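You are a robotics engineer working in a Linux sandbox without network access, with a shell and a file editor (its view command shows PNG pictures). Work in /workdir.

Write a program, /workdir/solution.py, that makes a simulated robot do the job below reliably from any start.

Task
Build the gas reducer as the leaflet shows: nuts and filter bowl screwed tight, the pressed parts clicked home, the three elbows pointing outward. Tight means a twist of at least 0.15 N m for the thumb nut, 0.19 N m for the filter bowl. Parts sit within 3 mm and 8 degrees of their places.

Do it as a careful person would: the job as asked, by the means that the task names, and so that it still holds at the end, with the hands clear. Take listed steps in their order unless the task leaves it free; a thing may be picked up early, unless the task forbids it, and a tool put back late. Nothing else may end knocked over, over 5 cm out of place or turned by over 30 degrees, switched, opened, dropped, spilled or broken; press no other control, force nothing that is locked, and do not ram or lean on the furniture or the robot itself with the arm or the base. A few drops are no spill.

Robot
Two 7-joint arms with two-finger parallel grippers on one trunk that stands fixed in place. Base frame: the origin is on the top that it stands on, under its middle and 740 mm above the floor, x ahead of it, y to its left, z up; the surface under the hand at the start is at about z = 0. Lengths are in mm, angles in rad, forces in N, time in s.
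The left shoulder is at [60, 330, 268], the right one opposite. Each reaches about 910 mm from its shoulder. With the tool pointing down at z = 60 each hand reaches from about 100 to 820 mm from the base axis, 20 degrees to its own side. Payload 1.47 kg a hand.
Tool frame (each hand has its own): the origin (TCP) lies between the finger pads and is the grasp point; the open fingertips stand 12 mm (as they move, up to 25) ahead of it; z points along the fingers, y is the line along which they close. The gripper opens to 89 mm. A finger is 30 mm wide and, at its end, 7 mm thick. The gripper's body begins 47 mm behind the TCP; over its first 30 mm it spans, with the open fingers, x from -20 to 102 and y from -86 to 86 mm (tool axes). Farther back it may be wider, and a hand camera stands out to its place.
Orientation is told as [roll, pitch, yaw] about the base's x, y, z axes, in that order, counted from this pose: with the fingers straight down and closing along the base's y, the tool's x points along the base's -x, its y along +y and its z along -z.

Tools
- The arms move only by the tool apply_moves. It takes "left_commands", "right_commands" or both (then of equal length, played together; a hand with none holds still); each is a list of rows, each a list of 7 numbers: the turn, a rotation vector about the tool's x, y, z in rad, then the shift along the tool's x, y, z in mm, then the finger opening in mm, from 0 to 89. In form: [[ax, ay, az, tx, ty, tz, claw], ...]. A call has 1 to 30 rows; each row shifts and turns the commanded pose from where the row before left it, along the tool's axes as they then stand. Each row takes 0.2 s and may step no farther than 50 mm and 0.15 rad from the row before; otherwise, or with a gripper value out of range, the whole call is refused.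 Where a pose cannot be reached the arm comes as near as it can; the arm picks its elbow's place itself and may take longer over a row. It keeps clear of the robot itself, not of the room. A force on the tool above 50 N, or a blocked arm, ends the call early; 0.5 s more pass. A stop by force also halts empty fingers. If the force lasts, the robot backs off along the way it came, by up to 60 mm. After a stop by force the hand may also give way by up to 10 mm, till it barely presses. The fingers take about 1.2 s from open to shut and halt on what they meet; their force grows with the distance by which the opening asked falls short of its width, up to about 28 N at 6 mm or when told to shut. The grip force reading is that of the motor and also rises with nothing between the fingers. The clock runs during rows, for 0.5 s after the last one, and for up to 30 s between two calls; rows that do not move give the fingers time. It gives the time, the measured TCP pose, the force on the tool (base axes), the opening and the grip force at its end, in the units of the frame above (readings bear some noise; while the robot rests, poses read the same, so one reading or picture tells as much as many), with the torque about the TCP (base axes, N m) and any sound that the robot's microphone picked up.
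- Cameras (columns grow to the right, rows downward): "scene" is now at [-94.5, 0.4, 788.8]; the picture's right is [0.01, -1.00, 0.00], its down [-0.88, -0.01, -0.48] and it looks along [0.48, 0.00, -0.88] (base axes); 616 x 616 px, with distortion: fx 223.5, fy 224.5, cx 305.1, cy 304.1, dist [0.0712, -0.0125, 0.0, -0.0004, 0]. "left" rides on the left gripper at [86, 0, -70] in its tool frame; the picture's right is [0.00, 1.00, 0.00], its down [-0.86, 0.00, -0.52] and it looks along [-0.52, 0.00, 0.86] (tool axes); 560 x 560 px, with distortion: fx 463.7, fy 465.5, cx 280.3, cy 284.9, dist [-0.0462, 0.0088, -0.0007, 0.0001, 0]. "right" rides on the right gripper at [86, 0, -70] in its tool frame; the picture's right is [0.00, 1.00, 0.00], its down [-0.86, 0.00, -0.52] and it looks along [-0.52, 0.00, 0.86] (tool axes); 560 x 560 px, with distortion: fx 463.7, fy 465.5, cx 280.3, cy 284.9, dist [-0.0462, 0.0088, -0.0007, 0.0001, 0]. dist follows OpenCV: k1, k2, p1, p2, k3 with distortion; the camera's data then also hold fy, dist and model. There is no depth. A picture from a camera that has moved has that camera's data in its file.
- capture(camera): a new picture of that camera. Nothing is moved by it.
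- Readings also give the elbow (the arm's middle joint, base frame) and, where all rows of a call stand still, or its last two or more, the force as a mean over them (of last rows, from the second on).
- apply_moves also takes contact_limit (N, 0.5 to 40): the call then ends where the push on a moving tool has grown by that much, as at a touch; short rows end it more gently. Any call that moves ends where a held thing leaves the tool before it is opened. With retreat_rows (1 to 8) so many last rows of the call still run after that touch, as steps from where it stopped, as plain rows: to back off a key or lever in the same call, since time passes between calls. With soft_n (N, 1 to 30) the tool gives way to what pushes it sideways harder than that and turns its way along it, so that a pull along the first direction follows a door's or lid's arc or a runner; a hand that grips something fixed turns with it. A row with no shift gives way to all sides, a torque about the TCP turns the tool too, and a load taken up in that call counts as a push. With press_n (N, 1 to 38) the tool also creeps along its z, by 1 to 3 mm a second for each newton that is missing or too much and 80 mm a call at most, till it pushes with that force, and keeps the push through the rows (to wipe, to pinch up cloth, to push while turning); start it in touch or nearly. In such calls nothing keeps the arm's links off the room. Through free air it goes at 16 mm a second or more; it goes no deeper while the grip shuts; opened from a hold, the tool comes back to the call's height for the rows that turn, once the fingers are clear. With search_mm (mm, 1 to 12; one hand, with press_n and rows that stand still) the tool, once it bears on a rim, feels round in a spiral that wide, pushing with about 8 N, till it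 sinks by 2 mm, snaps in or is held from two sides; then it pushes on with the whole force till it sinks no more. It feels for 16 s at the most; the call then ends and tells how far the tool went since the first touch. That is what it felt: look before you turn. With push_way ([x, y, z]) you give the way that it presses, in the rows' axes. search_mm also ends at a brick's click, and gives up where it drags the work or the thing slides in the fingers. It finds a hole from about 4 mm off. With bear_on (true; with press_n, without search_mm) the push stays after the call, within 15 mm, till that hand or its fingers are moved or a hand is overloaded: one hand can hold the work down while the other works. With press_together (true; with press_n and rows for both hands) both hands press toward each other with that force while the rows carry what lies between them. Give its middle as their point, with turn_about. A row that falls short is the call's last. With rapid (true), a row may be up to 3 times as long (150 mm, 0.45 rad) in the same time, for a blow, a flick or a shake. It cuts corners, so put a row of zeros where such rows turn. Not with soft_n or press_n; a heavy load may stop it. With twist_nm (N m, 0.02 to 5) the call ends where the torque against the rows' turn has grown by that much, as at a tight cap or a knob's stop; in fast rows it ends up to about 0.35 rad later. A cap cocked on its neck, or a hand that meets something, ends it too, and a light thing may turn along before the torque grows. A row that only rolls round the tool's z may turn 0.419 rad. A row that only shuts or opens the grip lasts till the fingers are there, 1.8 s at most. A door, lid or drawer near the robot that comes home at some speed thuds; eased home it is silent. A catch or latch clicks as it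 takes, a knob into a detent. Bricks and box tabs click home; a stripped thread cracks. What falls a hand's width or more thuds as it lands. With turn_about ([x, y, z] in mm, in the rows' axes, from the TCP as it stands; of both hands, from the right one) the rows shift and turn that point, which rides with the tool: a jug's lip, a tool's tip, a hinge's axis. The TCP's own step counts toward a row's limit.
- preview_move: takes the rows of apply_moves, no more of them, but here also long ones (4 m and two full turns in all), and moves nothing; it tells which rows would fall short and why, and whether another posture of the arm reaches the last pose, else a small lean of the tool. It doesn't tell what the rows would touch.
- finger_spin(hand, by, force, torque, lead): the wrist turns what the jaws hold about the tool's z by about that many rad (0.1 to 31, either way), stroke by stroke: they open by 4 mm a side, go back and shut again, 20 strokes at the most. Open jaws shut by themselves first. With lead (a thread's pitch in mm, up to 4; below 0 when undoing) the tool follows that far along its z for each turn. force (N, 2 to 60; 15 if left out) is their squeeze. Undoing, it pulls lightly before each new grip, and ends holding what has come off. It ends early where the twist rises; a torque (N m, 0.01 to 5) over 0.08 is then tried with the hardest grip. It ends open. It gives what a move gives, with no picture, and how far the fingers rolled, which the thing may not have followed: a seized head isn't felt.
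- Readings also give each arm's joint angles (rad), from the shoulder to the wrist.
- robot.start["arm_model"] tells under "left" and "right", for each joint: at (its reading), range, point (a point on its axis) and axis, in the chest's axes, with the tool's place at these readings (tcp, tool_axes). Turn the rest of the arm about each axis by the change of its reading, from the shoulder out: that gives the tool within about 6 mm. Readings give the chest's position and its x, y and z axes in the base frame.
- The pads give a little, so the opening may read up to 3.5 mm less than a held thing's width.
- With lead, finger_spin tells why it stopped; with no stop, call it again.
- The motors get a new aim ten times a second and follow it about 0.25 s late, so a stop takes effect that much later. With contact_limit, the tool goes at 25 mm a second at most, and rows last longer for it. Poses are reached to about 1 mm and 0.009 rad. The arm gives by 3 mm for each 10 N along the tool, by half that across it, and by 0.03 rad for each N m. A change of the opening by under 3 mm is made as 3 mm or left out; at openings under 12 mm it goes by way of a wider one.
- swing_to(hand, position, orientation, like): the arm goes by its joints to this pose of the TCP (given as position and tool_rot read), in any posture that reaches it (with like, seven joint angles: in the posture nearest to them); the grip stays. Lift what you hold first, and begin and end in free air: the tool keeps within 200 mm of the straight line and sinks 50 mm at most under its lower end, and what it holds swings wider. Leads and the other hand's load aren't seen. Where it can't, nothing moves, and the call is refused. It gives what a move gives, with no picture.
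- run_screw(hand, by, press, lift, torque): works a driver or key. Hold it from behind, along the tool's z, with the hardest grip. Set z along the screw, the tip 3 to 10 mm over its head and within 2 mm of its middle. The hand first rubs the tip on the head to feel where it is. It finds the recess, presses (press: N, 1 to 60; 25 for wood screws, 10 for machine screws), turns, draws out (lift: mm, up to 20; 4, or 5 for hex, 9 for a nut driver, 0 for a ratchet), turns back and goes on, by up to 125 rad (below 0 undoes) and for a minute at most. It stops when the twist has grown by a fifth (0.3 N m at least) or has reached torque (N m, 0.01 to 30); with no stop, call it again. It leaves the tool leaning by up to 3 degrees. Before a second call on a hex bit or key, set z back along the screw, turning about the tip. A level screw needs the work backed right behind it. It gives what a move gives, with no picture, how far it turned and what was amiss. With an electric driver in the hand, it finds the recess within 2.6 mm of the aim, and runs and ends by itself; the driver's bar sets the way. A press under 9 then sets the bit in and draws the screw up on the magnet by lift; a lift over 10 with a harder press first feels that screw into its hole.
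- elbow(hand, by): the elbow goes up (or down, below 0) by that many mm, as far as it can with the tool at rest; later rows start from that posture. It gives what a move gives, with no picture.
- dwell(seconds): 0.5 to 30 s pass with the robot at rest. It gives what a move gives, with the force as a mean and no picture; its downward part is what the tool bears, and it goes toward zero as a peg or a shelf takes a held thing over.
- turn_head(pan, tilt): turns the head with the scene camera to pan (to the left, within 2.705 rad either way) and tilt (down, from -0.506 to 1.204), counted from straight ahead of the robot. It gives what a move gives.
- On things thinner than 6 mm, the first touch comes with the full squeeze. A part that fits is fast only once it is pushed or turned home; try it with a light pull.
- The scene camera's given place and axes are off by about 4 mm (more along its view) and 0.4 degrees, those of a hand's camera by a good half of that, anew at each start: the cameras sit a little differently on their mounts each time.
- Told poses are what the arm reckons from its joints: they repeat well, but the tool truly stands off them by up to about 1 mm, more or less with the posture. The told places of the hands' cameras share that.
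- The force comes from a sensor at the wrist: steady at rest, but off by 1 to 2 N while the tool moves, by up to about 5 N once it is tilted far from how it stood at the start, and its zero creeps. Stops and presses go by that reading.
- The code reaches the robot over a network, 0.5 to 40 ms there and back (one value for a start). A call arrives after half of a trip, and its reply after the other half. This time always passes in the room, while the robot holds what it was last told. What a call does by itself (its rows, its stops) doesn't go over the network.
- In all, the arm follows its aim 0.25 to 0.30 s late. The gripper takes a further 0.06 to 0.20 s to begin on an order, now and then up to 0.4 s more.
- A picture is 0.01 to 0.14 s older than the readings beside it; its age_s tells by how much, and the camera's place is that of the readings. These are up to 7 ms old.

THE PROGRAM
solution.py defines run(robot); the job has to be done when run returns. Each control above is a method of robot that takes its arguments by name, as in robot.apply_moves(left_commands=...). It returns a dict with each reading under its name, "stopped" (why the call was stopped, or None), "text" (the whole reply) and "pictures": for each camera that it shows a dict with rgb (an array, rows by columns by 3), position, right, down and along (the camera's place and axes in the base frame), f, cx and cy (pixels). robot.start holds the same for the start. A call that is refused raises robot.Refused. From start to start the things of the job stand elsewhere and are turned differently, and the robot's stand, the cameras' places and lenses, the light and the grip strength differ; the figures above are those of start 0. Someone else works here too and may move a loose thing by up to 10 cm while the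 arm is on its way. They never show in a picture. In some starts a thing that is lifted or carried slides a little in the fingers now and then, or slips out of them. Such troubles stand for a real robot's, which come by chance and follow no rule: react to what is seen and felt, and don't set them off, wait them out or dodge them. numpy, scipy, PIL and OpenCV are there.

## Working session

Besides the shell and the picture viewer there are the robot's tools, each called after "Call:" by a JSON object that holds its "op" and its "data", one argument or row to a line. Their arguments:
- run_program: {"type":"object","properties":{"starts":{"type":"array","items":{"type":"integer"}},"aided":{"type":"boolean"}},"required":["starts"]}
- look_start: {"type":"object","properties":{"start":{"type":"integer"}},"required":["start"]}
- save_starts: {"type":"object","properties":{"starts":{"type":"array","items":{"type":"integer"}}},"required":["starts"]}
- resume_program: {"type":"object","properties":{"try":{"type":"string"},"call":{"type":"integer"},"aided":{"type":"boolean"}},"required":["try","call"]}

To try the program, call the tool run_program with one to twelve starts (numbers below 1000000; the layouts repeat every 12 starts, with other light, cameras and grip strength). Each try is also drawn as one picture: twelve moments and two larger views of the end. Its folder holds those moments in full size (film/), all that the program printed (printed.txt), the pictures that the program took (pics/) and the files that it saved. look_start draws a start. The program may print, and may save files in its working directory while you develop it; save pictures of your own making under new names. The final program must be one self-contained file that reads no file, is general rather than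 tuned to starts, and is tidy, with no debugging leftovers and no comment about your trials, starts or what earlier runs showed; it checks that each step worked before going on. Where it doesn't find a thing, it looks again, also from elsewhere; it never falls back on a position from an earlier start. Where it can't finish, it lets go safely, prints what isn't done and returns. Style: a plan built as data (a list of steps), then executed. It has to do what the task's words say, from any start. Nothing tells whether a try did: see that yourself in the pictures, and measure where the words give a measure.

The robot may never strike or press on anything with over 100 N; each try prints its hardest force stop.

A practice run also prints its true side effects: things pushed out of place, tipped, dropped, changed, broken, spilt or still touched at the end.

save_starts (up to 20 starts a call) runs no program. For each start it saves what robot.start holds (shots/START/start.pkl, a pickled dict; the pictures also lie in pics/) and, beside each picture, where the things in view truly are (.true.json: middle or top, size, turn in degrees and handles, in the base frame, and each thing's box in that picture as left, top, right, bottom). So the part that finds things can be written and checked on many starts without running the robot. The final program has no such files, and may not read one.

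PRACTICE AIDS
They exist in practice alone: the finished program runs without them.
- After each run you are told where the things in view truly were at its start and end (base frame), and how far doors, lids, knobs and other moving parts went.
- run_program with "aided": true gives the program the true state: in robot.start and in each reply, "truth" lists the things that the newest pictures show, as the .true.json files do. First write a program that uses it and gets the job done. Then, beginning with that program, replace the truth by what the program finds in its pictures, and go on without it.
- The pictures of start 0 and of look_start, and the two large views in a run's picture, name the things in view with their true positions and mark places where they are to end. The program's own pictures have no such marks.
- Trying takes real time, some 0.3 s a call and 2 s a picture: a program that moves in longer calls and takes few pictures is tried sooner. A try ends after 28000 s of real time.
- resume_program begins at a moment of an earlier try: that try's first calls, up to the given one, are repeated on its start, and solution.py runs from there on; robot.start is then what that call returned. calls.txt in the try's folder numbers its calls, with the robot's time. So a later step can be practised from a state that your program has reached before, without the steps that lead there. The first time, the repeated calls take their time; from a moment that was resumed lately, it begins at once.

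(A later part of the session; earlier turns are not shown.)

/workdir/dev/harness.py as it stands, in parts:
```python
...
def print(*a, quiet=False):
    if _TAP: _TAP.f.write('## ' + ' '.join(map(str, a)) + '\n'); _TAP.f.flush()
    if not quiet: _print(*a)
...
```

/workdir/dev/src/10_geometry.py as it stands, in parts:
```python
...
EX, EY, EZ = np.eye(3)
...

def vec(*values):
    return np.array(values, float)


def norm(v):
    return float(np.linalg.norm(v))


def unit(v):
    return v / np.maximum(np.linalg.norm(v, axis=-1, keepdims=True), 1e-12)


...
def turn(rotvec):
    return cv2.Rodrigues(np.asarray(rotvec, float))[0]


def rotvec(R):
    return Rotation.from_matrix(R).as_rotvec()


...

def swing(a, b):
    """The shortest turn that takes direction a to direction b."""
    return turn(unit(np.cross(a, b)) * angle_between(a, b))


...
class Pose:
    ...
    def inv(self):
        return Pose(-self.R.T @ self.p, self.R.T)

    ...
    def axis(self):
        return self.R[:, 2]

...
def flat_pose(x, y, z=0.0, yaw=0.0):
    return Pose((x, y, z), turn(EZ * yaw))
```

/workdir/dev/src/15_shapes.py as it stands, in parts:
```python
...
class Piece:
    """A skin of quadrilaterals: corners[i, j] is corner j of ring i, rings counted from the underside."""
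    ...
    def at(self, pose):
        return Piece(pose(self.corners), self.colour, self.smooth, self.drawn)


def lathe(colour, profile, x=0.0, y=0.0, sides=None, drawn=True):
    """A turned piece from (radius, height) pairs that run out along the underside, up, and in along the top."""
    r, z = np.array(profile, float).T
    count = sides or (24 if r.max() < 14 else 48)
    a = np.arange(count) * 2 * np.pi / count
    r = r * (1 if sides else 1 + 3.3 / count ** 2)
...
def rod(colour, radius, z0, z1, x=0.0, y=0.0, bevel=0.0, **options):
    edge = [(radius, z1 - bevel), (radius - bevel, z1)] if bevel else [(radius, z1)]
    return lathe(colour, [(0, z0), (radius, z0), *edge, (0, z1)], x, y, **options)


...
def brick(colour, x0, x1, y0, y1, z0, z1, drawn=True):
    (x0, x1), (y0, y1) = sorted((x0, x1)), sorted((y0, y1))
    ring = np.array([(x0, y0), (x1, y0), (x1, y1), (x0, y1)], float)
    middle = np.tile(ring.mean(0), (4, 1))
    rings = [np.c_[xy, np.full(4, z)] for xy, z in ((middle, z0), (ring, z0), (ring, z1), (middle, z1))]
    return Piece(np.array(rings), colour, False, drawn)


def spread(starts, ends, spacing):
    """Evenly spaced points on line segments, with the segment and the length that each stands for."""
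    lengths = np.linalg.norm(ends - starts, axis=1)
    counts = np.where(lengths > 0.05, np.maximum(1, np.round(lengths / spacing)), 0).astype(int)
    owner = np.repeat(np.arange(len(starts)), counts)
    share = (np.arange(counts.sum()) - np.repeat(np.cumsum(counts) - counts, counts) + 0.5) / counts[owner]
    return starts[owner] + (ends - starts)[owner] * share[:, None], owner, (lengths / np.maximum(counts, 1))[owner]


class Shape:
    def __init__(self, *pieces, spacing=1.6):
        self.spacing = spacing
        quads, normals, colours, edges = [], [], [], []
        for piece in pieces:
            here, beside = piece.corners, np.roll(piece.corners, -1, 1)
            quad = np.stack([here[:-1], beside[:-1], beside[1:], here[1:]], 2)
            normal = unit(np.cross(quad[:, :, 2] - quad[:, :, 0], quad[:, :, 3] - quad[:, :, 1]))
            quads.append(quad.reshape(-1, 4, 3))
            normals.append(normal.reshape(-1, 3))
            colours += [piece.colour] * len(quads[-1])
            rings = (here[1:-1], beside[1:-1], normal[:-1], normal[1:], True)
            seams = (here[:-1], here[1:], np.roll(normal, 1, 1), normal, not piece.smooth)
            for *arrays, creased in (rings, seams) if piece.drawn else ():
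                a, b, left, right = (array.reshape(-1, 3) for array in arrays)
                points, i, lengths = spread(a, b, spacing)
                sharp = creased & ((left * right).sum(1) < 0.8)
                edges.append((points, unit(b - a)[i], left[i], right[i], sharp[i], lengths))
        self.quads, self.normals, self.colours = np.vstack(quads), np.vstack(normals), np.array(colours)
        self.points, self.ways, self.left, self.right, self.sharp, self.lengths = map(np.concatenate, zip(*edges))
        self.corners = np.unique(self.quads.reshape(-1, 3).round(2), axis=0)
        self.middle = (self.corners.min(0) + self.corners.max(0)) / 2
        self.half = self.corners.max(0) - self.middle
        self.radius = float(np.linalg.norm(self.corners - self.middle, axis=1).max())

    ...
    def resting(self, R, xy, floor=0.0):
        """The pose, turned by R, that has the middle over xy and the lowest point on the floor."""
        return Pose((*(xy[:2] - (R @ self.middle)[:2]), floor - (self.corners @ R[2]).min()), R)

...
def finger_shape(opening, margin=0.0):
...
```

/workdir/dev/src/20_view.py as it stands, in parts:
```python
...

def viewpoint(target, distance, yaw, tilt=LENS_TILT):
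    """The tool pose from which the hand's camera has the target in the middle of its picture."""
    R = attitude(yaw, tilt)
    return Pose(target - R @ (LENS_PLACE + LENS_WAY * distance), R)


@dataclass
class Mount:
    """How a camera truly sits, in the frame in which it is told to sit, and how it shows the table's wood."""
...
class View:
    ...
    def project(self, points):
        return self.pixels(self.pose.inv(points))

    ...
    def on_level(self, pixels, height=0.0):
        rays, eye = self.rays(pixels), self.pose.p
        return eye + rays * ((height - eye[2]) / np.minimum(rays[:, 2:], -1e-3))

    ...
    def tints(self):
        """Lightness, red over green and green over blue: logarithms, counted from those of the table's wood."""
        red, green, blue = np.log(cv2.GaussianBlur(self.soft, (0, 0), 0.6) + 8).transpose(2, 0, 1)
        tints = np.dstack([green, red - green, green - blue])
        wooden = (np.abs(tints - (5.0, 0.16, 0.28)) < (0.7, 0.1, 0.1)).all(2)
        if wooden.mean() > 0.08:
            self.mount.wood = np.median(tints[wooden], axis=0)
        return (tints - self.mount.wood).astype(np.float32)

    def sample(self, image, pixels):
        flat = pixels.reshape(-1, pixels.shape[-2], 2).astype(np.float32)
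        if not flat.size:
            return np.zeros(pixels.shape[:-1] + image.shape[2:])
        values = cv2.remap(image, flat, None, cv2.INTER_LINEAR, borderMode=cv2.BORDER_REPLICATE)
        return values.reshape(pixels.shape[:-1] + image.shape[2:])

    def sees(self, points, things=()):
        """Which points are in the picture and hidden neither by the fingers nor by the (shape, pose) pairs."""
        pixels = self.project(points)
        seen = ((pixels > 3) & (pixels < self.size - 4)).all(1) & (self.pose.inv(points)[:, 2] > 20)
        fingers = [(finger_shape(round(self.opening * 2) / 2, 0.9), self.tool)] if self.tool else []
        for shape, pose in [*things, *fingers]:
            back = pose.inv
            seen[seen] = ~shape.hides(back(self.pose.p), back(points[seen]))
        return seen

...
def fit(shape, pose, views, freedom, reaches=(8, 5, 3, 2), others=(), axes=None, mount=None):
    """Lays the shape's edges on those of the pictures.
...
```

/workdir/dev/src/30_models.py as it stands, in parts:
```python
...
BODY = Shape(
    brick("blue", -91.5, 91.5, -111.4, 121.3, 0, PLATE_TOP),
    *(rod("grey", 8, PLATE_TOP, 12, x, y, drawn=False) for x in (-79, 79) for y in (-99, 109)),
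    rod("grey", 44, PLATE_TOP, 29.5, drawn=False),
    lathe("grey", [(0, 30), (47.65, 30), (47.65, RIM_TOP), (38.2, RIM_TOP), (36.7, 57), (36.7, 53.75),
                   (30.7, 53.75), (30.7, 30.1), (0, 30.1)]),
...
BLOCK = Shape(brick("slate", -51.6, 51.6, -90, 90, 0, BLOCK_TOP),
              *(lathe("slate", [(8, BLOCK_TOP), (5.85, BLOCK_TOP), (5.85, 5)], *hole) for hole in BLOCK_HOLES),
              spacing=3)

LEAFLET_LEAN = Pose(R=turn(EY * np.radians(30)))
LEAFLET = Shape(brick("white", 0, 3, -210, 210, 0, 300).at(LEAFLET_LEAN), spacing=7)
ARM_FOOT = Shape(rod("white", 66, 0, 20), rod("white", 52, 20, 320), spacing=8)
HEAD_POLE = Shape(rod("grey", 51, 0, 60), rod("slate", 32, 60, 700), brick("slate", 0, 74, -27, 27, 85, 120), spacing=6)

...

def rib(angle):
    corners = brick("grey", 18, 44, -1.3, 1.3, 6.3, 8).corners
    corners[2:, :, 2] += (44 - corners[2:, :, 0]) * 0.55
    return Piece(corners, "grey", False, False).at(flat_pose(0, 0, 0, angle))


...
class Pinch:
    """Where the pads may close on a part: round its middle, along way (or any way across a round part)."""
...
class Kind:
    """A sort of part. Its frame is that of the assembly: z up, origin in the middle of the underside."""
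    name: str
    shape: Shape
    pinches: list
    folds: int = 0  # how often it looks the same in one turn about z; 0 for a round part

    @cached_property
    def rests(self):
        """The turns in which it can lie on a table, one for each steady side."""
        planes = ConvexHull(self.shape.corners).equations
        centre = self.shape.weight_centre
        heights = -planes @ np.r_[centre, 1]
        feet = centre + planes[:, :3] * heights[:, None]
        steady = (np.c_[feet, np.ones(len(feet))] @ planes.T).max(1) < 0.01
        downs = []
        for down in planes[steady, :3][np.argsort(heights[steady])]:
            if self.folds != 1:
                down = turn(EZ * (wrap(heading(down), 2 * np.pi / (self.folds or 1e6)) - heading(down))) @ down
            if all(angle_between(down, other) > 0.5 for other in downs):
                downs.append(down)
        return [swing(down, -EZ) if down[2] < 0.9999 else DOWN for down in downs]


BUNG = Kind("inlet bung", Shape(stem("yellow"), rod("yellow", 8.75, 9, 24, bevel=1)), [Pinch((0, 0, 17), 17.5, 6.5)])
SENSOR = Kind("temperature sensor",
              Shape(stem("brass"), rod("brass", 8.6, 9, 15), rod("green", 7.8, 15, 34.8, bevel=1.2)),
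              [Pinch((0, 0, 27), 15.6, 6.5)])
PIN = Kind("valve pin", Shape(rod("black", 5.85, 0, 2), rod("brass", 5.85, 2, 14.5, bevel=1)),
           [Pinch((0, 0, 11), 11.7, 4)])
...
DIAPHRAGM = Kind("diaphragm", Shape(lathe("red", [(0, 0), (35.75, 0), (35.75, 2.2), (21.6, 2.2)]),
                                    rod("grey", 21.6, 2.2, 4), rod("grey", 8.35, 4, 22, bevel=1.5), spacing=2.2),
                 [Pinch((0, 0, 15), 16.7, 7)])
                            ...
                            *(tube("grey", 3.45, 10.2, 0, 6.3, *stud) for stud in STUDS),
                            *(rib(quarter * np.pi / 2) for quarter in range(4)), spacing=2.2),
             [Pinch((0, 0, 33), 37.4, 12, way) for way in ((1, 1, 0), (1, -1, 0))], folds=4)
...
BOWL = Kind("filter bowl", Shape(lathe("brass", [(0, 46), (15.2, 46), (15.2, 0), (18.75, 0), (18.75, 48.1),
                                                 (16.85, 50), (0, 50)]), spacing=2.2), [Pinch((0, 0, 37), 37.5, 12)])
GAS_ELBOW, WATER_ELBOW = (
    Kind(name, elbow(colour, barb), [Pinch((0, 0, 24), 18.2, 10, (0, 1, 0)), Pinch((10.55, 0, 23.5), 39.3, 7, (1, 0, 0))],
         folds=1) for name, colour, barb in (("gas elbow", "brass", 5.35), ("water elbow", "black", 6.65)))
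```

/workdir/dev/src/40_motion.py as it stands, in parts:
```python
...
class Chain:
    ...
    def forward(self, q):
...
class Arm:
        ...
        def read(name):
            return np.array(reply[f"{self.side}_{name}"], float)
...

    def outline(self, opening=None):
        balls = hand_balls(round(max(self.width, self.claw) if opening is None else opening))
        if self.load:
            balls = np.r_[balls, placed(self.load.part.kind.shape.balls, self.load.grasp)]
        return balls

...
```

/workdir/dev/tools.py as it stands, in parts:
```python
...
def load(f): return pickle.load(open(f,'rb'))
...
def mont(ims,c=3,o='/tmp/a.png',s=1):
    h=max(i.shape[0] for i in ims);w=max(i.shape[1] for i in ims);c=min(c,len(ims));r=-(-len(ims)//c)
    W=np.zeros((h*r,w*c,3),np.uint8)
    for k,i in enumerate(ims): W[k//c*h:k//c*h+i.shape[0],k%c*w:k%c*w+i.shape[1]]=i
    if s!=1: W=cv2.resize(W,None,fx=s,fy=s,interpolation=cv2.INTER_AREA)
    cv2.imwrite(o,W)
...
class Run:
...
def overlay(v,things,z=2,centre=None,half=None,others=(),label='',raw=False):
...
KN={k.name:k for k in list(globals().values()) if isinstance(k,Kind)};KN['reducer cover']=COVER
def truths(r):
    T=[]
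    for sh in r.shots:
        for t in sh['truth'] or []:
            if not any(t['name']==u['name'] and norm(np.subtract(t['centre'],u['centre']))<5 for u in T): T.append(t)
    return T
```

View /tmp/a.png

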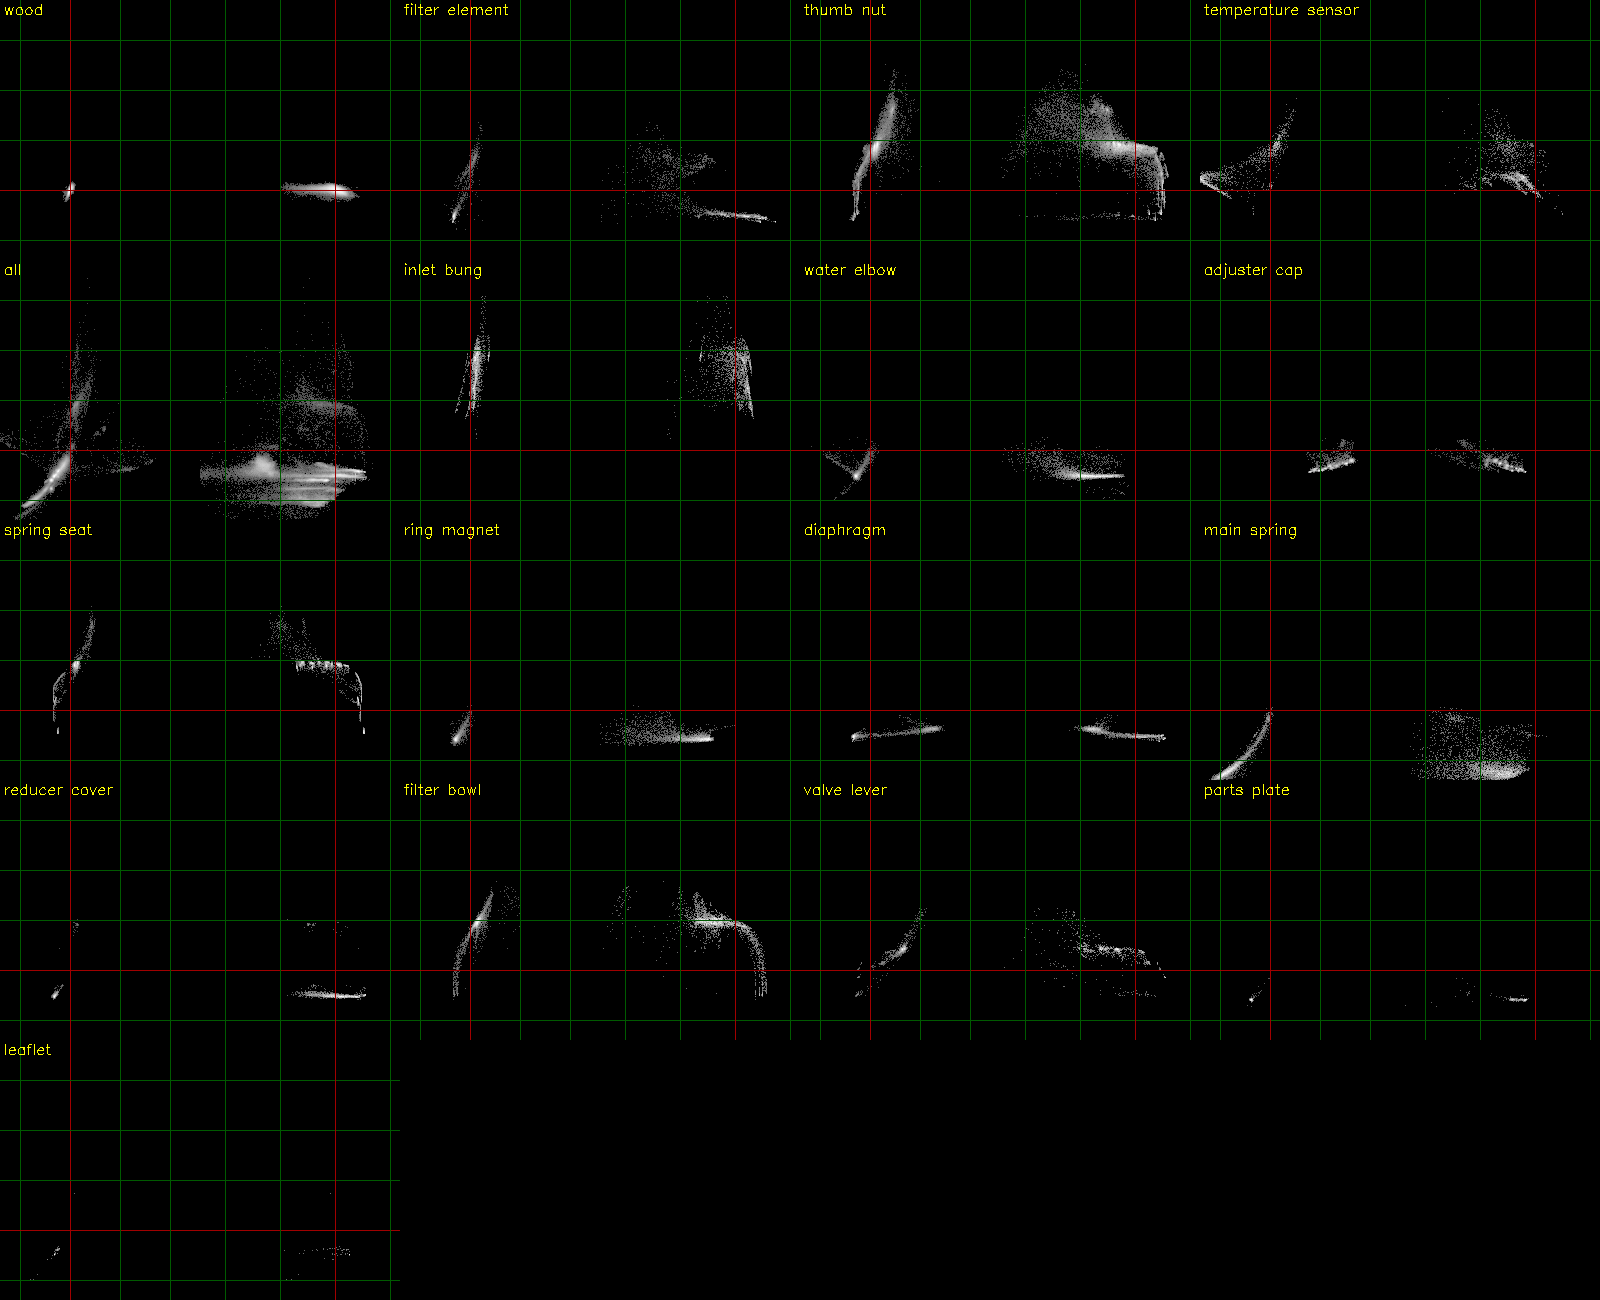

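```bash
cd /workdir; python3 - <<'E'
p='dev/src/30_models.py';s=open(p).read()
a=s.index('LEAFLET_LEAN = ');b=s.index('HEAD_POLE = ')
s=s[:a]+'''LEAFLET = Shape(wedge("white", 0, 150, 210, 0, 260), spacing=7)

ARM_FOOT = Shape(rod("white", 66, 0, 20), rod("white", 52, 20, 320), brick("white", -95, 0, -25, 25, 0, 60), spacing=8)
'''+s[b:]
a=s.index('def rib(');b=s.index('@dataclass\nclass Pinch')
s=s[:a]+s[b:]
s=s.replace("*(rib(quarter * np.pi / 2) for quarter in range(4)), spacing=2.2)","*(wedge(\"grey\", -45, -18, 1.3, 6.3, 22).at(flat_pose(0, 0, 0, yaw)) for yaw in yaws(4)))").replace(", spacing=2.2","")
s=s.replace('''    folds: int = 0  # how often it looks the same in one turn about z; 0 for a round part
''','''    folds: int = 0  # how often it looks the same in one turn about z; 0 for a round part
    lies: bool = False  # whether it is likelier to lie than to stand
''')
s=s.replace("[Pinch((0, 0, 17), 17.5, 6.5)])","[Pinch((0, 0, 17), 17.5, 6.5)],\n            lies=True)").replace("15.6, 6.5)])","15.6, 6.5)], lies=True)").replace("37.5, 12)])","37.5, 12)], lies=True)").replace("         folds=1) for","         folds=1, lies=True) for")
open(p,'w').write(s)
p='dev/src/15_shapes.py';s=open(p).read()
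s=s.replace('''def spread(''','''def wedge(colour, toe, heel, half_width, z0, z1):
    """A piece that rises along x from its toe to its upright heel."""
    piece = brick(colour, toe, heel, -half_width, half_width, z0, z1)
    piece.corners[2:, :, 0] = heel - (heel - piece.corners[2:, :, 0]) * 0.005
    return piece


def spread(''').replace("self.spacing = spacing\n","self.pieces, self.spacing = pieces, spacing\n")
s=s.replace('''        self.quads, self.normals, self.colours = np.vstack(quads), np.vstack(normals), np.array(colours)
''','''        self.quads, self.normals = np.vstack(quads), np.vstack(normals)
        self.palette, self.colours = np.unique(colours, return_inverse=True)
''')
open(p,'w').write(s)
p='dev/src/10_geometry.py';s=open(p).read()
s=s.replace('''def swing(''','''def yaws(count):
    return np.arange(count) * 2 * np.pi / count


def swing(''')
open(p,'w').write(s)
p='dev/src/20_view.py';s=open(p).read()
s=s.replace('''

def viewpoint(''','''
# Each colour runs from shade to glare through these tints (see View.tints).
COLOURS = {
    "wood": [(-1.1, 0.02, 0.03), (0, 0, 0), (0.25, -0.02, -0.03)],
    "brass": [(-1.9, 0.25, 0.6), (-1, 0.22, 0.85), (-0.6, 0.07, 0.48), (0.2, 0.05, 0.44), (0.45, -0.13, 0.2),
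              (0.55, -0.16, -0.2)],
    "yellow": [(-0.5, 0.1, 1.2), (0, 0.06, 1.1), (0.1, 0.05, 0.8), (0.3, 0, 0.5)],
    "green": [(-1.2, -0.45, 0.1), (-0.4, -0.66, 0.12), (0, -0.4, -0.08)],
    "red": [(-1.3, 0.6, -0.15), (-0.7, 0.8, -0.12), (-0.6, 0.6, -0.18), (-0.2, 0.4, -0.2)],
    "orange": [(-1.3, 0.5, 0.5), (-0.8, 0.33, 0.2), (0.1, 0.3, 0.18), (0.4, 0.08, 0.06)],
    "blue": [(-1.7, -0.35, -0.5), (-0.7, -0.52, -0.65), (-0.6, -0.36, -0.48), (-0.1, -0.3, -0.42)],
    "grey": [(-0.9, -0.14, -0.23), (0.55, -0.17, -0.26)],
    "black": [(-2.1, -0.1, -0.17), (-0.7, -0.15, -0.27)],
    "slate": [(-1.4, -0.16, -0.26), (-0.3, -0.19, -0.3)],
    "white": [(-0.2, -0.13, -0.19), (0.5, -0.14, -0.22)],
}
TINT_SPREAD, TINT_LEAST, TINT_MOST = vec(0.36, 0.06, 0.09), vec(-2.6, -1, -0.9), vec(1, 1.2, 1.7)


def tint_cells(tints):
    cells = (np.clip(tints, TINT_LEAST, TINT_MOST) - TINT_LEAST) * (3 / TINT_SPREAD)
    return tuple(np.moveaxis(cells.round().astype(np.int16), -1, 0))


@lru_cache(maxsize=None)
def likeness_table(colour):
    line = np.array(COLOURS[colour], float)
    elsewhere = np.ones(np.add(tint_cells(TINT_MOST), 1), bool)
    elsewhere[tint_cells(spread(line[:-1], line[1:], 0.01)[0])] = False
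    return np.exp(-(ndimage.distance_transform_edt(elsewhere) / 5) ** 3).astype(np.float32)


def viewpoint(''')
s=s.replace('''        return (tints - self.mount.wood).astype(np.float32)
''','''        return tint_cells(tints - self.mount.wood)

    def likeness(self, colour):
        return likeness_table(colour)[self.tints]

    def covered(self, pieces, margin):
        """A mask of the pixels within the margin of any of the (piece, pose) pairs."""
        mask = np.zeros(self.rgb.shape[:2], np.uint8)
        for piece, pose in pieces:
            local = (self.pose.inv @ pose)(piece.dots)
            local = local[(np.abs(local[:, :2]) < 1.6 * local[:, 2:]).all(1)]
            if len(local) > 2:
                cv2.fillConvexPoly(mask, cv2.convexHull(self.pixels(local).round().astype(np.int32)), 1)
        return cv2.dilate(mask, np.ones((2 * margin + 1,) * 2)) > 0

    @property
    def fingers(self):
        return [(finger_shape(round(self.opening * 2) / 2, 0.9), self.tool)] if self.tool else []
''')
s=s.replace('''        fingers = [(finger_shape(round(self.opening * 2) / 2, 0.9), self.tool)] if self.tool else []
        for shape, pose in [*things, *fingers]:''','''        for shape, pose in [*things, *self.fingers]:''')
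open(p,'w').write(s)
p='dev/src/15_shapes.py';s=open(p).read()
s=s.replace('''        return Piece(pose(self.corners), self.colour, self.smooth, self.drawn)
''','''        return Piece(pose(self.corners), self.colour, self.smooth, self.drawn)

    @cached_property
    def dots(self):
        """The corners, and further points along the long edges."""
        here = self.corners.reshape(-1, 3)
        return np.vstack([here] + [spread(here, np.roll(self.corners, 1, k).reshape(-1, 3), 15)[0] for k in (0, 1)])
''')
open(p,'w').write(s)
E
cat > dev/src/35_scan.py <<'E'
# ---------------------------------------------------------------- finding things in a picture

@dataclass(eq=False)
class Part:
    kind: Kind
    pose: Pose
    odds: dict = field(default_factory=dict)  # how well each kind matches what was seen, 1 for the best
    whole: bool = True

    @property
    def thing(self):
        return self.kind.shape, self.pose

    @property
    def middle(self):
        return self.pose(self.kind.shape.middle)


def pieces_of(things):
    return [(piece, pose) for shape, pose in things for piece in shape.pieces]


def table_outline(view):
    """The corners of the wooden top."""
    grid = np.stack(np.meshgrid(np.arange(-300, 1100, 5), np.arange(-1200, 1200, 5), 0.0), -1)[:, :, 0]
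    wood = ndimage.binary_opening(view.sample(view.likeness("wood"), view.project(grid)) > 0.6, iterations=3)
    labels, count = ndimage.label(wood)
    if not count:
        return None
    largest = labels == np.bincount(labels[wood]).argmax()
    return cv2.boxPoints(cv2.minAreaRect(grid[largest][:, :2].astype(np.float32)))


def floor_under(point, fixtures):
    """The height of what a loose part at this point lies on."""
    for shape, pose in fixtures:
        ground = shape.pieces[0].corners.reshape(-1, 3)
        x, y, _ = pose.inv(point)
        if shape in (BODY, BLOCK) and (ground.min(0)[:2] < (x, y)).all() and ((x, y) < ground.max(0)[:2]).all():
            return float(ground[:, 2].max())
    return 0.0


def refit(kind, pose, views, reaches, others=(), rocking=0.0):
    """Fits a part that rests on something; with rocking it may also stand higher, lower or aslant."""
    spins = kind.folds or abs(pose.axis[2]) < 0.98
    freedom = (5, 5, rocking * 20, rocking, rocking, 0.2 if spins else 0)
    return fit(kind.shape, pose, views, freedom, reaches, others)


class Scan:
    """A picture set against what is known to be in it; screens hide the table, fixtures may have parts on them."""

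    def __init__(self, view, outline, screens, fixtures=()):
        self.view, self.fixtures = view, list(fixtures)
        top = Piece(np.c_[outline + unit(outline.mean(0) - outline) * 20, np.zeros(4)][None], "wood")
        self.open = view.covered([(top, Pose())], 0) | self.on_table(outline)
        self.open &= ~view.covered(pieces_of([*screens, *view.fingers]), 6 if view.tool else 2)
        self.open[[0, -1]] = self.open[:, [0, -1]] = False
        self.backdrop = view.likeness("wood")
        pieces = pieces_of(fixtures)
        for colour in {piece.colour for piece, _ in pieces}:
            there = view.covered([(piece, pose) for piece, pose in pieces if piece.colour == colour], 3)
            alike = ("grey", "black", "white", colour)
            self.backdrop = np.maximum(self.backdrop, there * np.minimum(sum(map(view.likeness, alike)), 1))
        self.gain = lru_cache(maxsize=None)(self.gain)

    def on_table(self, outline):
        columns, rows = (np.arange(1.5, size, 4) for size in self.view.size)
        points = self.view.on_level(np.stack(np.meshgrid(columns, rows), -1))[:, :2] - outline.mean(0)
        sides = np.diff(outline[:3], axis=0)
        inside = (np.abs(points @ unit(sides).T) < np.linalg.norm(sides, axis=1) / 2 - 12).all(1)
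        return np.kron(inside.reshape(len(rows), -1), np.ones((4, 4), bool))

    def gain(self, colour):
        """How much better this colour accounts for each pixel than what is known."""
        return (0.8 * self.view.likeness(colour) + 0.2 - self.backdrop) * self.open

    def placings(self, shape, turns, near, reach, floor=0.0):
        """For each turn of the shape: the area that it accounts for at best within reach, and its pose there."""
        view = self.view
        points, normals, colours, _ = shape.patches
        centre, eye = view.project(near[None])[0], view.pose.p
        cell = shape.spacing * 1.3
        step = cell * view.focal[0] / view.pose.inv(near + EZ * shape.half[2])[2]
        half, slide = int(shape.radius * 1.5 / cell) + 1, int(reach / cell) + 1
        offsets = np.arange(-half - slide, half + slide + 1) * step
        grid = np.stack(np.meshgrid(offsets, offsets), -1) + centre
        gains = [sum(view.sample(self.gain(colour), grid + np.multiply(shift, step)) / 4
                     for shift in itertools.product((-0.25, 0.25), repeat=2)) for colour in shape.palette]
        for R in turns:
            height = shape.resting(R, near, floor)(shape.middle)[2]
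            pose = shape.resting(R, eye + (near - eye) * (height - eye[2]) / (near[2] - eye[2]), floor)
            facing = ((pose.inv(eye) - points) * normals).sum(1) > 0
            local = (view.pose.inv @ pose)(points[facing])
            order = np.argsort(-local[:, 2])
            i, j = np.clip(((view.pixels(local[order]) - centre) / step).round().astype(int) + half, 0, 2 * half).T
            stamp = np.full((2 * half + 1,) * 2, -1)
            stamp[j, i] = colours[facing][order]
            areas = sum(cv2.matchTemplate(gain, np.float32(stamp == k), cv2.TM_CCORR) for k, gain in enumerate(gains))
            _, area, _, place = cv2.minMaxLoc(areas)
            middle = view.on_level(centre + np.subtract(place, slide) * step, height)[0]
            yield area * cell ** 2, shape.resting(R, middle, floor)

    def worth(self, shape, pose):
        """The area that the shape accounts for in this pose, and the area that it shows."""
        points, normals, colours, areas = shape.patches
        areas = areas * (unit(pose.inv(self.view.pose.p) - points) * normals).sum(1)
        shown = areas > 0
        shown[shown] = self.view.sees(pose(points[shown]), [(shape, pose), *self.fixtures])
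        pixels = self.view.project(pose(points[shown]))
        gains = sum(self.view.sample(self.gain(name), pixels) * (colours[shown] == k)
                    for k, name in enumerate(shape.palette))
        return float(gains @ areas[shown]), float(areas[shown].sum())

    def locate(self, shape, places):
        """Where a large thing stands, roughly square to the robot and near one of the places."""
        turns = [turn(EZ * yaw) for yaw in np.linspace(-0.6, 0.6, 13)]
        _, pose = max((hit for place in places for hit in self.placings(shape, turns[::3], place, 110)), key=first)
        return max(self.placings(shape, turns, pose(shape.middle), 40), key=first)[1]

    def identify(self, blob, kinds):
        """The part that best accounts for a patch of pixels, if any does."""
        view = self.view
        pixels = np.argwhere(blob)[:, ::-1]
        near = view.on_level(pixels.mean(0), 10)[0]
        floor = floor_under(near, self.fixtures)
        scale = view.focal[0] / view.pose.inv(near)[2]
        area, reach = len(pixels) / scale ** 2, np.ptp(pixels, axis=0).max() / scale / 2 + 6
        hits = []
        for kind in kinds:
            alike = np.max([self.gain(colour)[blob] for colour in kind.shape.palette], 0).mean()
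            if alike < 0.33 or kind.shape.radius ** 2 > 6 * area:
                continue
            for rest in kind.rests:
                count = 1 if abs(rest[2, 2]) > 0.99 and not kind.folds else 24
                turns = [turn(EZ * yaw) @ rest for yaw in yaws(count)[:6 if kind.folds * rest[2, 2] > 3.9 else None]]
                usual = rest is kind.rests[0] if kind.lies else rest[2, 2] > 0.99
                found = sorted(self.placings(kind.shape, turns, near, reach, floor), key=first, reverse=True)
                other_way = [hit for hit in found if norm(rotvec(hit[1].R.T @ found[0][1].R)) > 2.5]
                hits += [(worth * (1 if usual else 0.88), kind, pose, usual) for worth, pose in found[:1] + other_way[:1]]
        hits.sort(key=first, reverse=True)
        fits = []
        for rough, kind, pose, usual in hits[:8]:
            if rough > max(0.72 * hits[0][0], 25):
                found = refit(kind, pose, [view], (2 + 2 * scale, 2 + scale, 2), self.fixtures)
                worth, shown = self.worth(kind.shape, found.pose)
                if worth > 0.3 * shown and found.score > 0.25:
                    fits.append((worth * (0.3 + found.score) * (1 if usual else 0.88), kind, found.pose))
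        if not fits:
            return None
        best, kind, pose = max(fits, key=first)
        odds = {other: worth / best for worth, other, _ in sorted(fits, key=first)}
        return Part(kind, pose, odds, bool(self.open[ndimage.binary_dilation(blob, iterations=4)].all()))

    def parts(self, kinds):
        colours = {colour for kind in kinds for colour in kind.shape.palette}
        strange = cv2.GaussianBlur(np.max([self.gain(colour) for colour in colours], 0), (0, 0), 1.2)
        left, found = strange > 0.3, []
        least = 25 * (self.view.focal[0] / self.view.pose.p[2]) ** 2
        for _ in range(30):
            labels, count = ndimage.label(left)
            sizes = np.bincount(labels[left], minlength=1)
            if sizes.max() < least:
                break
            blob = labels == sizes.argmax()
            part = self.identify(blob, kinds)
            taken = self.view.covered(pieces_of([part.thing]), 3) if part else blob
            if part and (taken & blob).any():
                found.append(part)
                for colour in colours:
                    self.gain(colour)[taken] = 0
            left &= ~(taken if (taken & blob).any() else blob)
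        return found


E
python3 - <<'E'
p='/workdir/dev/src/35_scan.py';s=open(p).read()
s=s.replace('''        top = Piece(np.c_[outline + unit(outline.mean(0) - outline) * 20, np.zeros(4)][None], "wood")
        self.open = view.covered([(top, Pose())], 0) | self.on_table(outline)
        self.open &= ~view''','''        self.open = self.on_table(outline) & ~view''')
open(p,'w').write(s)
p='/workdir/dev/src/10_geometry.py';s=open(p).read()
s=s.replace("def vec(","def first(entry):\n    return entry[0]\n\n\ndef vec(");open(p,'w').write(s)
E
cat > dev/testscan.py <<'E'
exec(open('/workdir/dev/tools.py').read())
K=list({id(k):k for k in KN.values()}.values());ims=[]
for s in map(int,sys.argv[2:]):
    r=Run(8,s);T=truths(r);v=r.view(0);t0=time.time();out=table_outline(v);I=load(r.dir+'/idx.pkl')
    scr=[(HEAD_POLE,Pose()),(ARM_FOOT,flat_pose(60,330)),(ARM_FOOT,flat_pose(60,-330))]
    sc=Scan(v,out,scr);P=[vec(x,y,0) for x in(220,420) for y in range(-500,501,200)]
    B=sc.locate(BODY,P);Lf=sc.locate(LEAFLET,[B((250,y,130)) for y in(-150,0,150)])
    f=fit(LEAFLET,Lf,[v],(20,20,0,0,0,.1),(6,4,3,2));Lf=f.pose
    Bl=Scan(v,out,scr+[(BODY,B),(LEAFLET,Lf)]).locate(BLOCK,P);print(s,B.p,round(B.yaw,2),Bl.p,Lf.p,round(Lf.yaw,2),round(f.score,2),round(time.time()-t0,1),[ (t['centre'],t['size'],t['yaw']) for t in T if t['name']=='leaflet'])
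    got=set()
    for h in('right','left'):
        r.mounts[h].error=Pose();V=[r.view(i) for i in I[h][2]];t0=time.time()
        B=max(Scan(V[0],out,scr).placings(BODY,[turn(EZ*y)@B.R for y in(-.1,-.05,0,.05,.1)],B(BODY.middle),40),key=first)[1]
        f=fit(BODY,B,V[:1],(10,10,0,0,0,.05),(12,7,4))
        f=fit(BODY,f.pose,V,(5,5,1,0,0,.03),(12,7,4,3,2,2),mount=r.mounts[h]);B=f.pose
        print('  ',h,B.p,round(B.yaw,3),round(f.score,2),r.mounts[h].error.p,round(time.time()-t0,1),end=' ');t0=time.time()
        for i in I[h][3]+I[h][2][:1]:
            v=r.view(i);Bl=fit(BLOCK,Bl,[v],(10,10,0,0,0,.05),(14,8,4,2)).pose if v.sees(Bl(BLOCK.corners)).mean()>.5 else Bl
            ps=Scan(v,out,scr+[(LEAFLET,Lf)],[(BODY,B),(BLOCK,Bl)]).parts(K)
            for p in ps:
                t=min(T,key=lambda t:norm(t['centre']-p.middle));d=norm(t['centre']-p.middle)
                ok=(d<5 and KN.get(t['name']) is p.kind and abs(np.degrees(np.arccos(np.clip(p.pose.axis[2],-1,1)))-t['tilt'])<20) or (d>25 and p.kind in(BUNG,SENSOR,GAS_ELBOW) and not any(t['name']==p.kind.name for t in T))
                if ok and p.whole: got.add((p.kind.name,tuple(t['centre']) if d<5 else 0))
                if not ok and (p.whole or d>30): ims.append(overlay(v,[p.thing],3,p.middle,40,label=f'{s}/{i} {p.kind.name} {p.whole}'))
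        print(round(time.time()-t0,1))
    print('   got',len(got),[(t['name'],t['centre']) for t in T if (KN.get(t['name'],PIN).name,tuple(t['centre'])) not in got])
mont(ims[:28],7,f'/tmp/{sys.argv[1]}.png');print(len(ims))
E
export OMP_NUM_THREADS=1 OPENBLAS_NUM_THREADS=1; python3 dev/testscan.py a 13 3 4 6 > /tmp/a.txt 2>&1 & python3 dev/testscan.py b 7 9 10 11; wait; cat /tmp/a.txt
```

```text
7 [344.07  97.13   0.  ] 0.0 [ 264.08 -150.32    0.  ] [522.23  83.71   0.  ] 0.04 0.86 1.1 []
   right [344.92  99.9   -0.1 ] -0.002 0.73 [0.18 1.78 1.44] 0.8 6.1
   left [345.35 100.22   0.04] 0.002 0.76 [0.22 2.15 1.68] 0.5 13.0
   got 18 [('thumb nut', [372.0, -372.0, 7.0])]
9 [351.26 105.71   0.  ] 0.0 [ 264.45 -145.22    0.  ] [321.25  12.86   0.  ] 0.11 0.33 0.7 []
   right [345.25 100.28  -0.4 ] 0.003 0.8 [1.95 0.64 2.7 ] 0.7 6.3
   left [346.32 103.09  -0.05] -0.002 0.44 [-0.01  0.86  0.02] 0.5 20.3
   got 12 [('valve lever', [387.0, 261.0, 4.0]), ('thumb nut', [475.0, 98.0, 7.0]), ('thumb nut', [360.0, -109.0, 7.0]), ('filter bowl', [471.0, -2.0, 19.0]), ('water elbow', [453.0, -87.0, 9.0]), ('water elbow', [327.0, -24.0, 12.0]), ('temperature sensor', [388.0, -48.0, 8.0])]
10 [169.87 437.23   0.  ] 0.1 [ 281.72 -311.06    0.  ] [127.67 552.68   0.  ] -0.49 0.11 0.9 []
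   right [162.51 420.49   0.12] -0.0 0.0 [ 0.58 -0.86  0.77] 0.1 27.2
   left [130.91 462.68   0.  ] 0.1 0.0 [0. 0. 0.] 0.1 20.5
   got 18 [('valve lever', [236.0, 369.0, 4.0])]
11 [357.71 100.69   0.  ] 0.0 [ 275.43 -151.41    0.  ] [552.18  46.4    0.  ] -0.01 0.77 0.6 []
   right [345.11  99.83   0.94] -0.004 0.8 [0.36 1.04 0.1 ] 0.7 9.7
   left [345.08  99.2   -0.76] -0.0 0.74 [1.02 0.55 1.34] 0.8 16.7
   got 18 [('valve lever', [263.0, 364.0, 4.0])]
30
13 [344.95 202.78   0.  ] 0.0 [226.59 461.96   0.  ] [528.25 199.97   0.  ] -0.06 0.84 0.7 []
   right [345.02 199.7    0.66] 0.0 0.77 [-1.8  -1.79  0.02] 0.8 11.9
   left [344.81 199.38   0.47] -0.002 0.7 [-0.12  1.44  3.42] 0.7 15.6
   got 18 [('reducer cover', [257.0, 421.0, 27.0])]
3 [350.53 104.15   0.  ] 0.0 [ 266.6  -143.52    0.  ] [343.87  12.08   0.  ] 0.12 0.4 0.6 []
   right [344.21  99.41   0.89] 0.004 0.8 [ 0.36 -0.12  3.91] 0.7 6.1
   left [345.07  99.72  -0.26] -0.001 0.78 [0.09 1.16 1.14] 0.7 24.7
   got 14 [('main spring', [466.0, 154.0, 15.0]), ('thumb nut', [368.0, -79.0, 7.0]), ('thumb nut', [372.0, -130.0, 7.0]), ('adjuster cap', [477.0, 51.0, 7.0]), ('water elbow', [439.0, -77.0, 9.0])]
4 [337.06 210.33   0.  ] 0.0 [313.64 658.61   0.  ] [494.77 231.19   0.  ] -0.03 0.89 0.8 [([595.0, 218.0, 133.0], [420.0, 193.0, 265.0], -92.0)]
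   right [345.06 199.81   0.96] 0.005 0.76 [-3.64 -2.23 -1.74] 0.7 11.6
   left [344.9  199.57   0.55] 0.002 0.78 [ 0.01 -0.29  4.62] 0.7 22.1
   got 18 [('valve lever', [262.0, 381.0, 4.0]), ('parts plate', [265.0, -50.0, 7.0]), ('leaflet', [595.0, 218.0, 133.0])]
6 [ 246.35 -470.31    0.  ] 0.5 [ 265.33 -252.05    0.  ] [497.57 -72.74   0.  ] 0.28 0.44 0.6 []
   right [ 248.6  -393.28    0.  ] 0.46 0.1 [ 0.   -0.01  0.  ] 0.1 16.5
   left [ 264.32 -318.32   -0.1 ] 0.594 0.09 [-0.25 -0.44 -1.01] 0.3 19.8
   got 17 [('filter bowl', [475.0, 117.0, 19.0]), ('gas elbow', [189.0, -399.0, 8.0])]
32
```

```bash
cd /workdir; python3 - <<'E'
p='dev/src/30_models.py';s=open(p).read()
s=s.replace('''LEAFLET = Shape(wedge("white", 0, 150, 210, 0, 260), spacing=7)
''','''LEAFLET = Shape(wedge("white", 0, 150, 210, 0, 262), spacing=7)
''').replace("HEAD_POLE = ",'''ARM_LINK = Shape(lathe("white", [(80 * np.sin(a), -80 * np.cos(a)) for a in np.linspace(0, np.pi, 7)], sides=12), spacing=15)
HEAD_POLE = ''')
open(p,'w').write(s)
p='dev/src/40_motion.py';s=open(p).read()
s=s.replace('''    def outline(self, opening=None):''','''    def links(self, with_hand=True):
        """The arm as a row of (shape, pose) pairs."""
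        joints = np.vstack([self.chain.forward(self.q)[1][[1, 2, 3, 5, 6]], self.pose((0, 0, -60))])
        joints = joints if with_hand else joints[:3]
        return [(ARM_LINK, Pose(point)) for point in np.r_[joints, spread(joints[:-1], joints[1:], 60)[0]]]

    def outline(self, opening=None):''')
open(p,'w').write(s)
p='dev/testscan.py';s=open(p).read()
s=s.replace("    sc=Scan(v,out,scr);","""    class Rb: start=load(f'/workdir/shots/{s%12}/start.pkl')
    lk=[];log=open(r.dir+'/log.txt').read().split("capture")[0].split('\\n')
    for h in('left','right'):
        a=Arm(Rb,h);a.q=np.array(eval([l for l in log if "apply_moves {'"+h in l][-1].split(' q')[1].split()[0]));a.pose=a.chain.forward(a.q)[0];lk+=a.links()
    sc=Scan(v,out,scr+lk);""").replace("Lf=sc.locate(LEAFLET,[B((250,y,130))","Lf=Scan(v,out,scr+lk+[(BODY,B)]).locate(LEAFLET,[B((250,y,130))").replace("Bl=Scan(v,out,scr+[","Bl=Scan(v,out,scr+lk+[")
open(p,'w').write(s)
p='dev/src/35_scan.py';s=open(p).read()
s=s.replace("view.pose.inv(near + EZ * shape.half[2])[2]","view.pose.inv(vec(*near[:2], shape.half[2]))[2]");open(p,'w').write(s)
E
export OMP_NUM_THREADS=1 OPENBLAS_NUM_THREADS=1; python3 dev/testscan.py a 13 3 4 6 > /tmp/a.txt 2>&1 & python3 dev/testscan.py b 7 9 10 11; wait; cat /tmp/a.txt; python3 -c "
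import cv2,numpy as np;a=cv2.imread('/tmp/a.png');b=cv2.imread('/tmp/b.png');w=max(a.shape[1],b.shape[1]);cv2.imwrite('/tmp/a.png',np.vstack([np.pad(x,((0,0),(0,w-x.shape[1]),(0,0))) for x in(a,b)]))"
```

```text
7 [344.23  97.32   0.  ] 0.0 [ 264.12 -150.32    0.  ] [519.25  84.32   0.  ] 0.04 0.97 0.9 []
   right [344.92  99.9   -0.11] -0.002 0.73 [0.18 1.77 1.44] 0.7 6.0
   left [345.35 100.22   0.04] 0.002 0.76 [0.22 2.15 1.67] 0.5 11.5
   got 18 [('thumb nut', [372.0, -372.0, 7.0])]
9 [351.26 105.71   0.  ] 0.0 [ 264.45 -145.22    0.  ] [518.49  84.66   0.  ] 0.0 0.98 0.6 []
   right [345.25 100.28  -0.4 ] 0.003 0.8 [1.95 0.64 2.7 ] 0.7 7.5
   left [346.33 103.11  -0.05] -0.002 0.44 [-0.04  0.92 -0.02] 0.5 12.1
   got 19 []
10 [347.21 -52.35   0.  ] 0.0 [ 281.75 -311.07    0.  ] [541.58 -98.13   0.  ] -0.02 0.92 0.7 []
   right [344.72 -49.32   0.59] -0.005 0.72 [-1.57 -1.1  -0.94] 0.7 9.1
   left [345.43 -49.95   0.42] 0.002 0.78 [1.39 0.71 1.16] 0.6 9.5
   got 19 []
11 [353.24 100.03   0.  ] 0.0 [ 275.6  -151.49    0.  ] [548.88  46.97   0.  ] -0.01 0.88 0.6 []
   right [345.11  99.83   0.94] -0.004 0.8 [0.36 1.04 0.1 ] 0.6 8.2
   left [345.08  99.2   -0.77] -0.0 0.74 [1.02 0.55 1.34] 0.6 13.5
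   got 18 [('valve lever', [263.0, 364.0, 4.0])]
4
13 [344.95 202.78   0.  ] 0.0 [226.59 461.96   0.  ] [524.92 200.19   0.  ] -0.05 0.94 0.8 []
   right [345.02 199.7    0.66] 0.0 0.77 [-1.8  -1.79  0.02] 0.7 9.6
   left [344.81 199.38   0.47] -0.002 0.7 [-0.12  1.43  3.43] 0.7 14.2
   got 19 []
3 [350.53 104.15   0.  ] 0.0 [ 266.6  -143.52    0.  ] [522.32  70.92   0.  ] 0.03 0.98 0.6 []
   right [344.21  99.41   0.89] 0.004 0.8 [ 0.37 -0.13  3.91] 0.7 6.7
   left [345.06  99.72  -0.26] -0.001 0.78 [0.09 1.16 1.14] 0.6 12.8
   got 19 []
4 [337.06 210.33   0.  ] 0.0 [ 139.86 -414.27    0.  ] [492.07 231.12   0.  ] -0.03 0.94 0.6 [([595.0, 218.0, 133.0], [420.0, 193.0, 265.0], -92.0)]
   right [345.05 199.81   0.96] 0.005 0.76 [-3.65 -2.22 -1.74] 0.7 8.5
   left [344.9  199.57   0.55] 0.002 0.78 [ 0.01 -0.3   4.62] 0.7 15.9
   got 18 [('valve lever', [262.0, 381.0, 4.0]), ('parts plate', [265.0, -50.0, 7.0]), ('leaflet', [595.0, 218.0, 133.0])]
6 [ 242.3 -456.7    0. ] 0.4 [ 265.33 -252.08    0.  ] [460.05 -97.94   0.  ] 0.5 0.36 0.6 []
   right [ 250.08 -387.54   -0.02] 0.39 0.1 [-1.04 -1.3  -0.35] 0.1 Traceback (most recent call last):
  File "/workdir/dev/testscan.py", line 23, in <module>
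    ps=Scan(v,out,scr+[(LEAFLET,Lf)],[(BODY,B),(BLOCK,Bl)]).parts(K)
  File "/workdir/dev/src/35_scan.py", line 165, in parts
    part = self.identify(blob, kinds)
  File "/workdir/dev/src/35_scan.py", line 145, in identify
    worth, shown = self.worth(kind.shape, found.pose)
                   ~~~~~~~~~~^^^^^^^^^^^^^^^^^^^^^^^^
  File "/workdir/dev/src/35_scan.py", line 110, in worth
    gains = sum(self.view.sample(self.gain(name), pixels) * (colours[shown] == k)
                for k, name in enumerate(shape.palette))
  File "/workdir/dev/src/35_scan.py", line 110, in <genexpr>
    gains = sum(self.view.sample(self.gain(name), pixels) * (colours[shown] == k)
                ~~~~~~~~~~~~~~~~^^^^^^^^^^^^^^^^^^^^^^^^^
  File "/workdir/dev/src/20_view.py", line 120, in sample
    flat = pixels.reshape(-1, pixels.shape[-2], 2).astype(np.float32)
           ~~~~~~~~~~~~~~^^^^^^^^^^^^^^^^^^^^^^^^^
ValueError: cannot reshape array of size 0 into shape (0,2)
```

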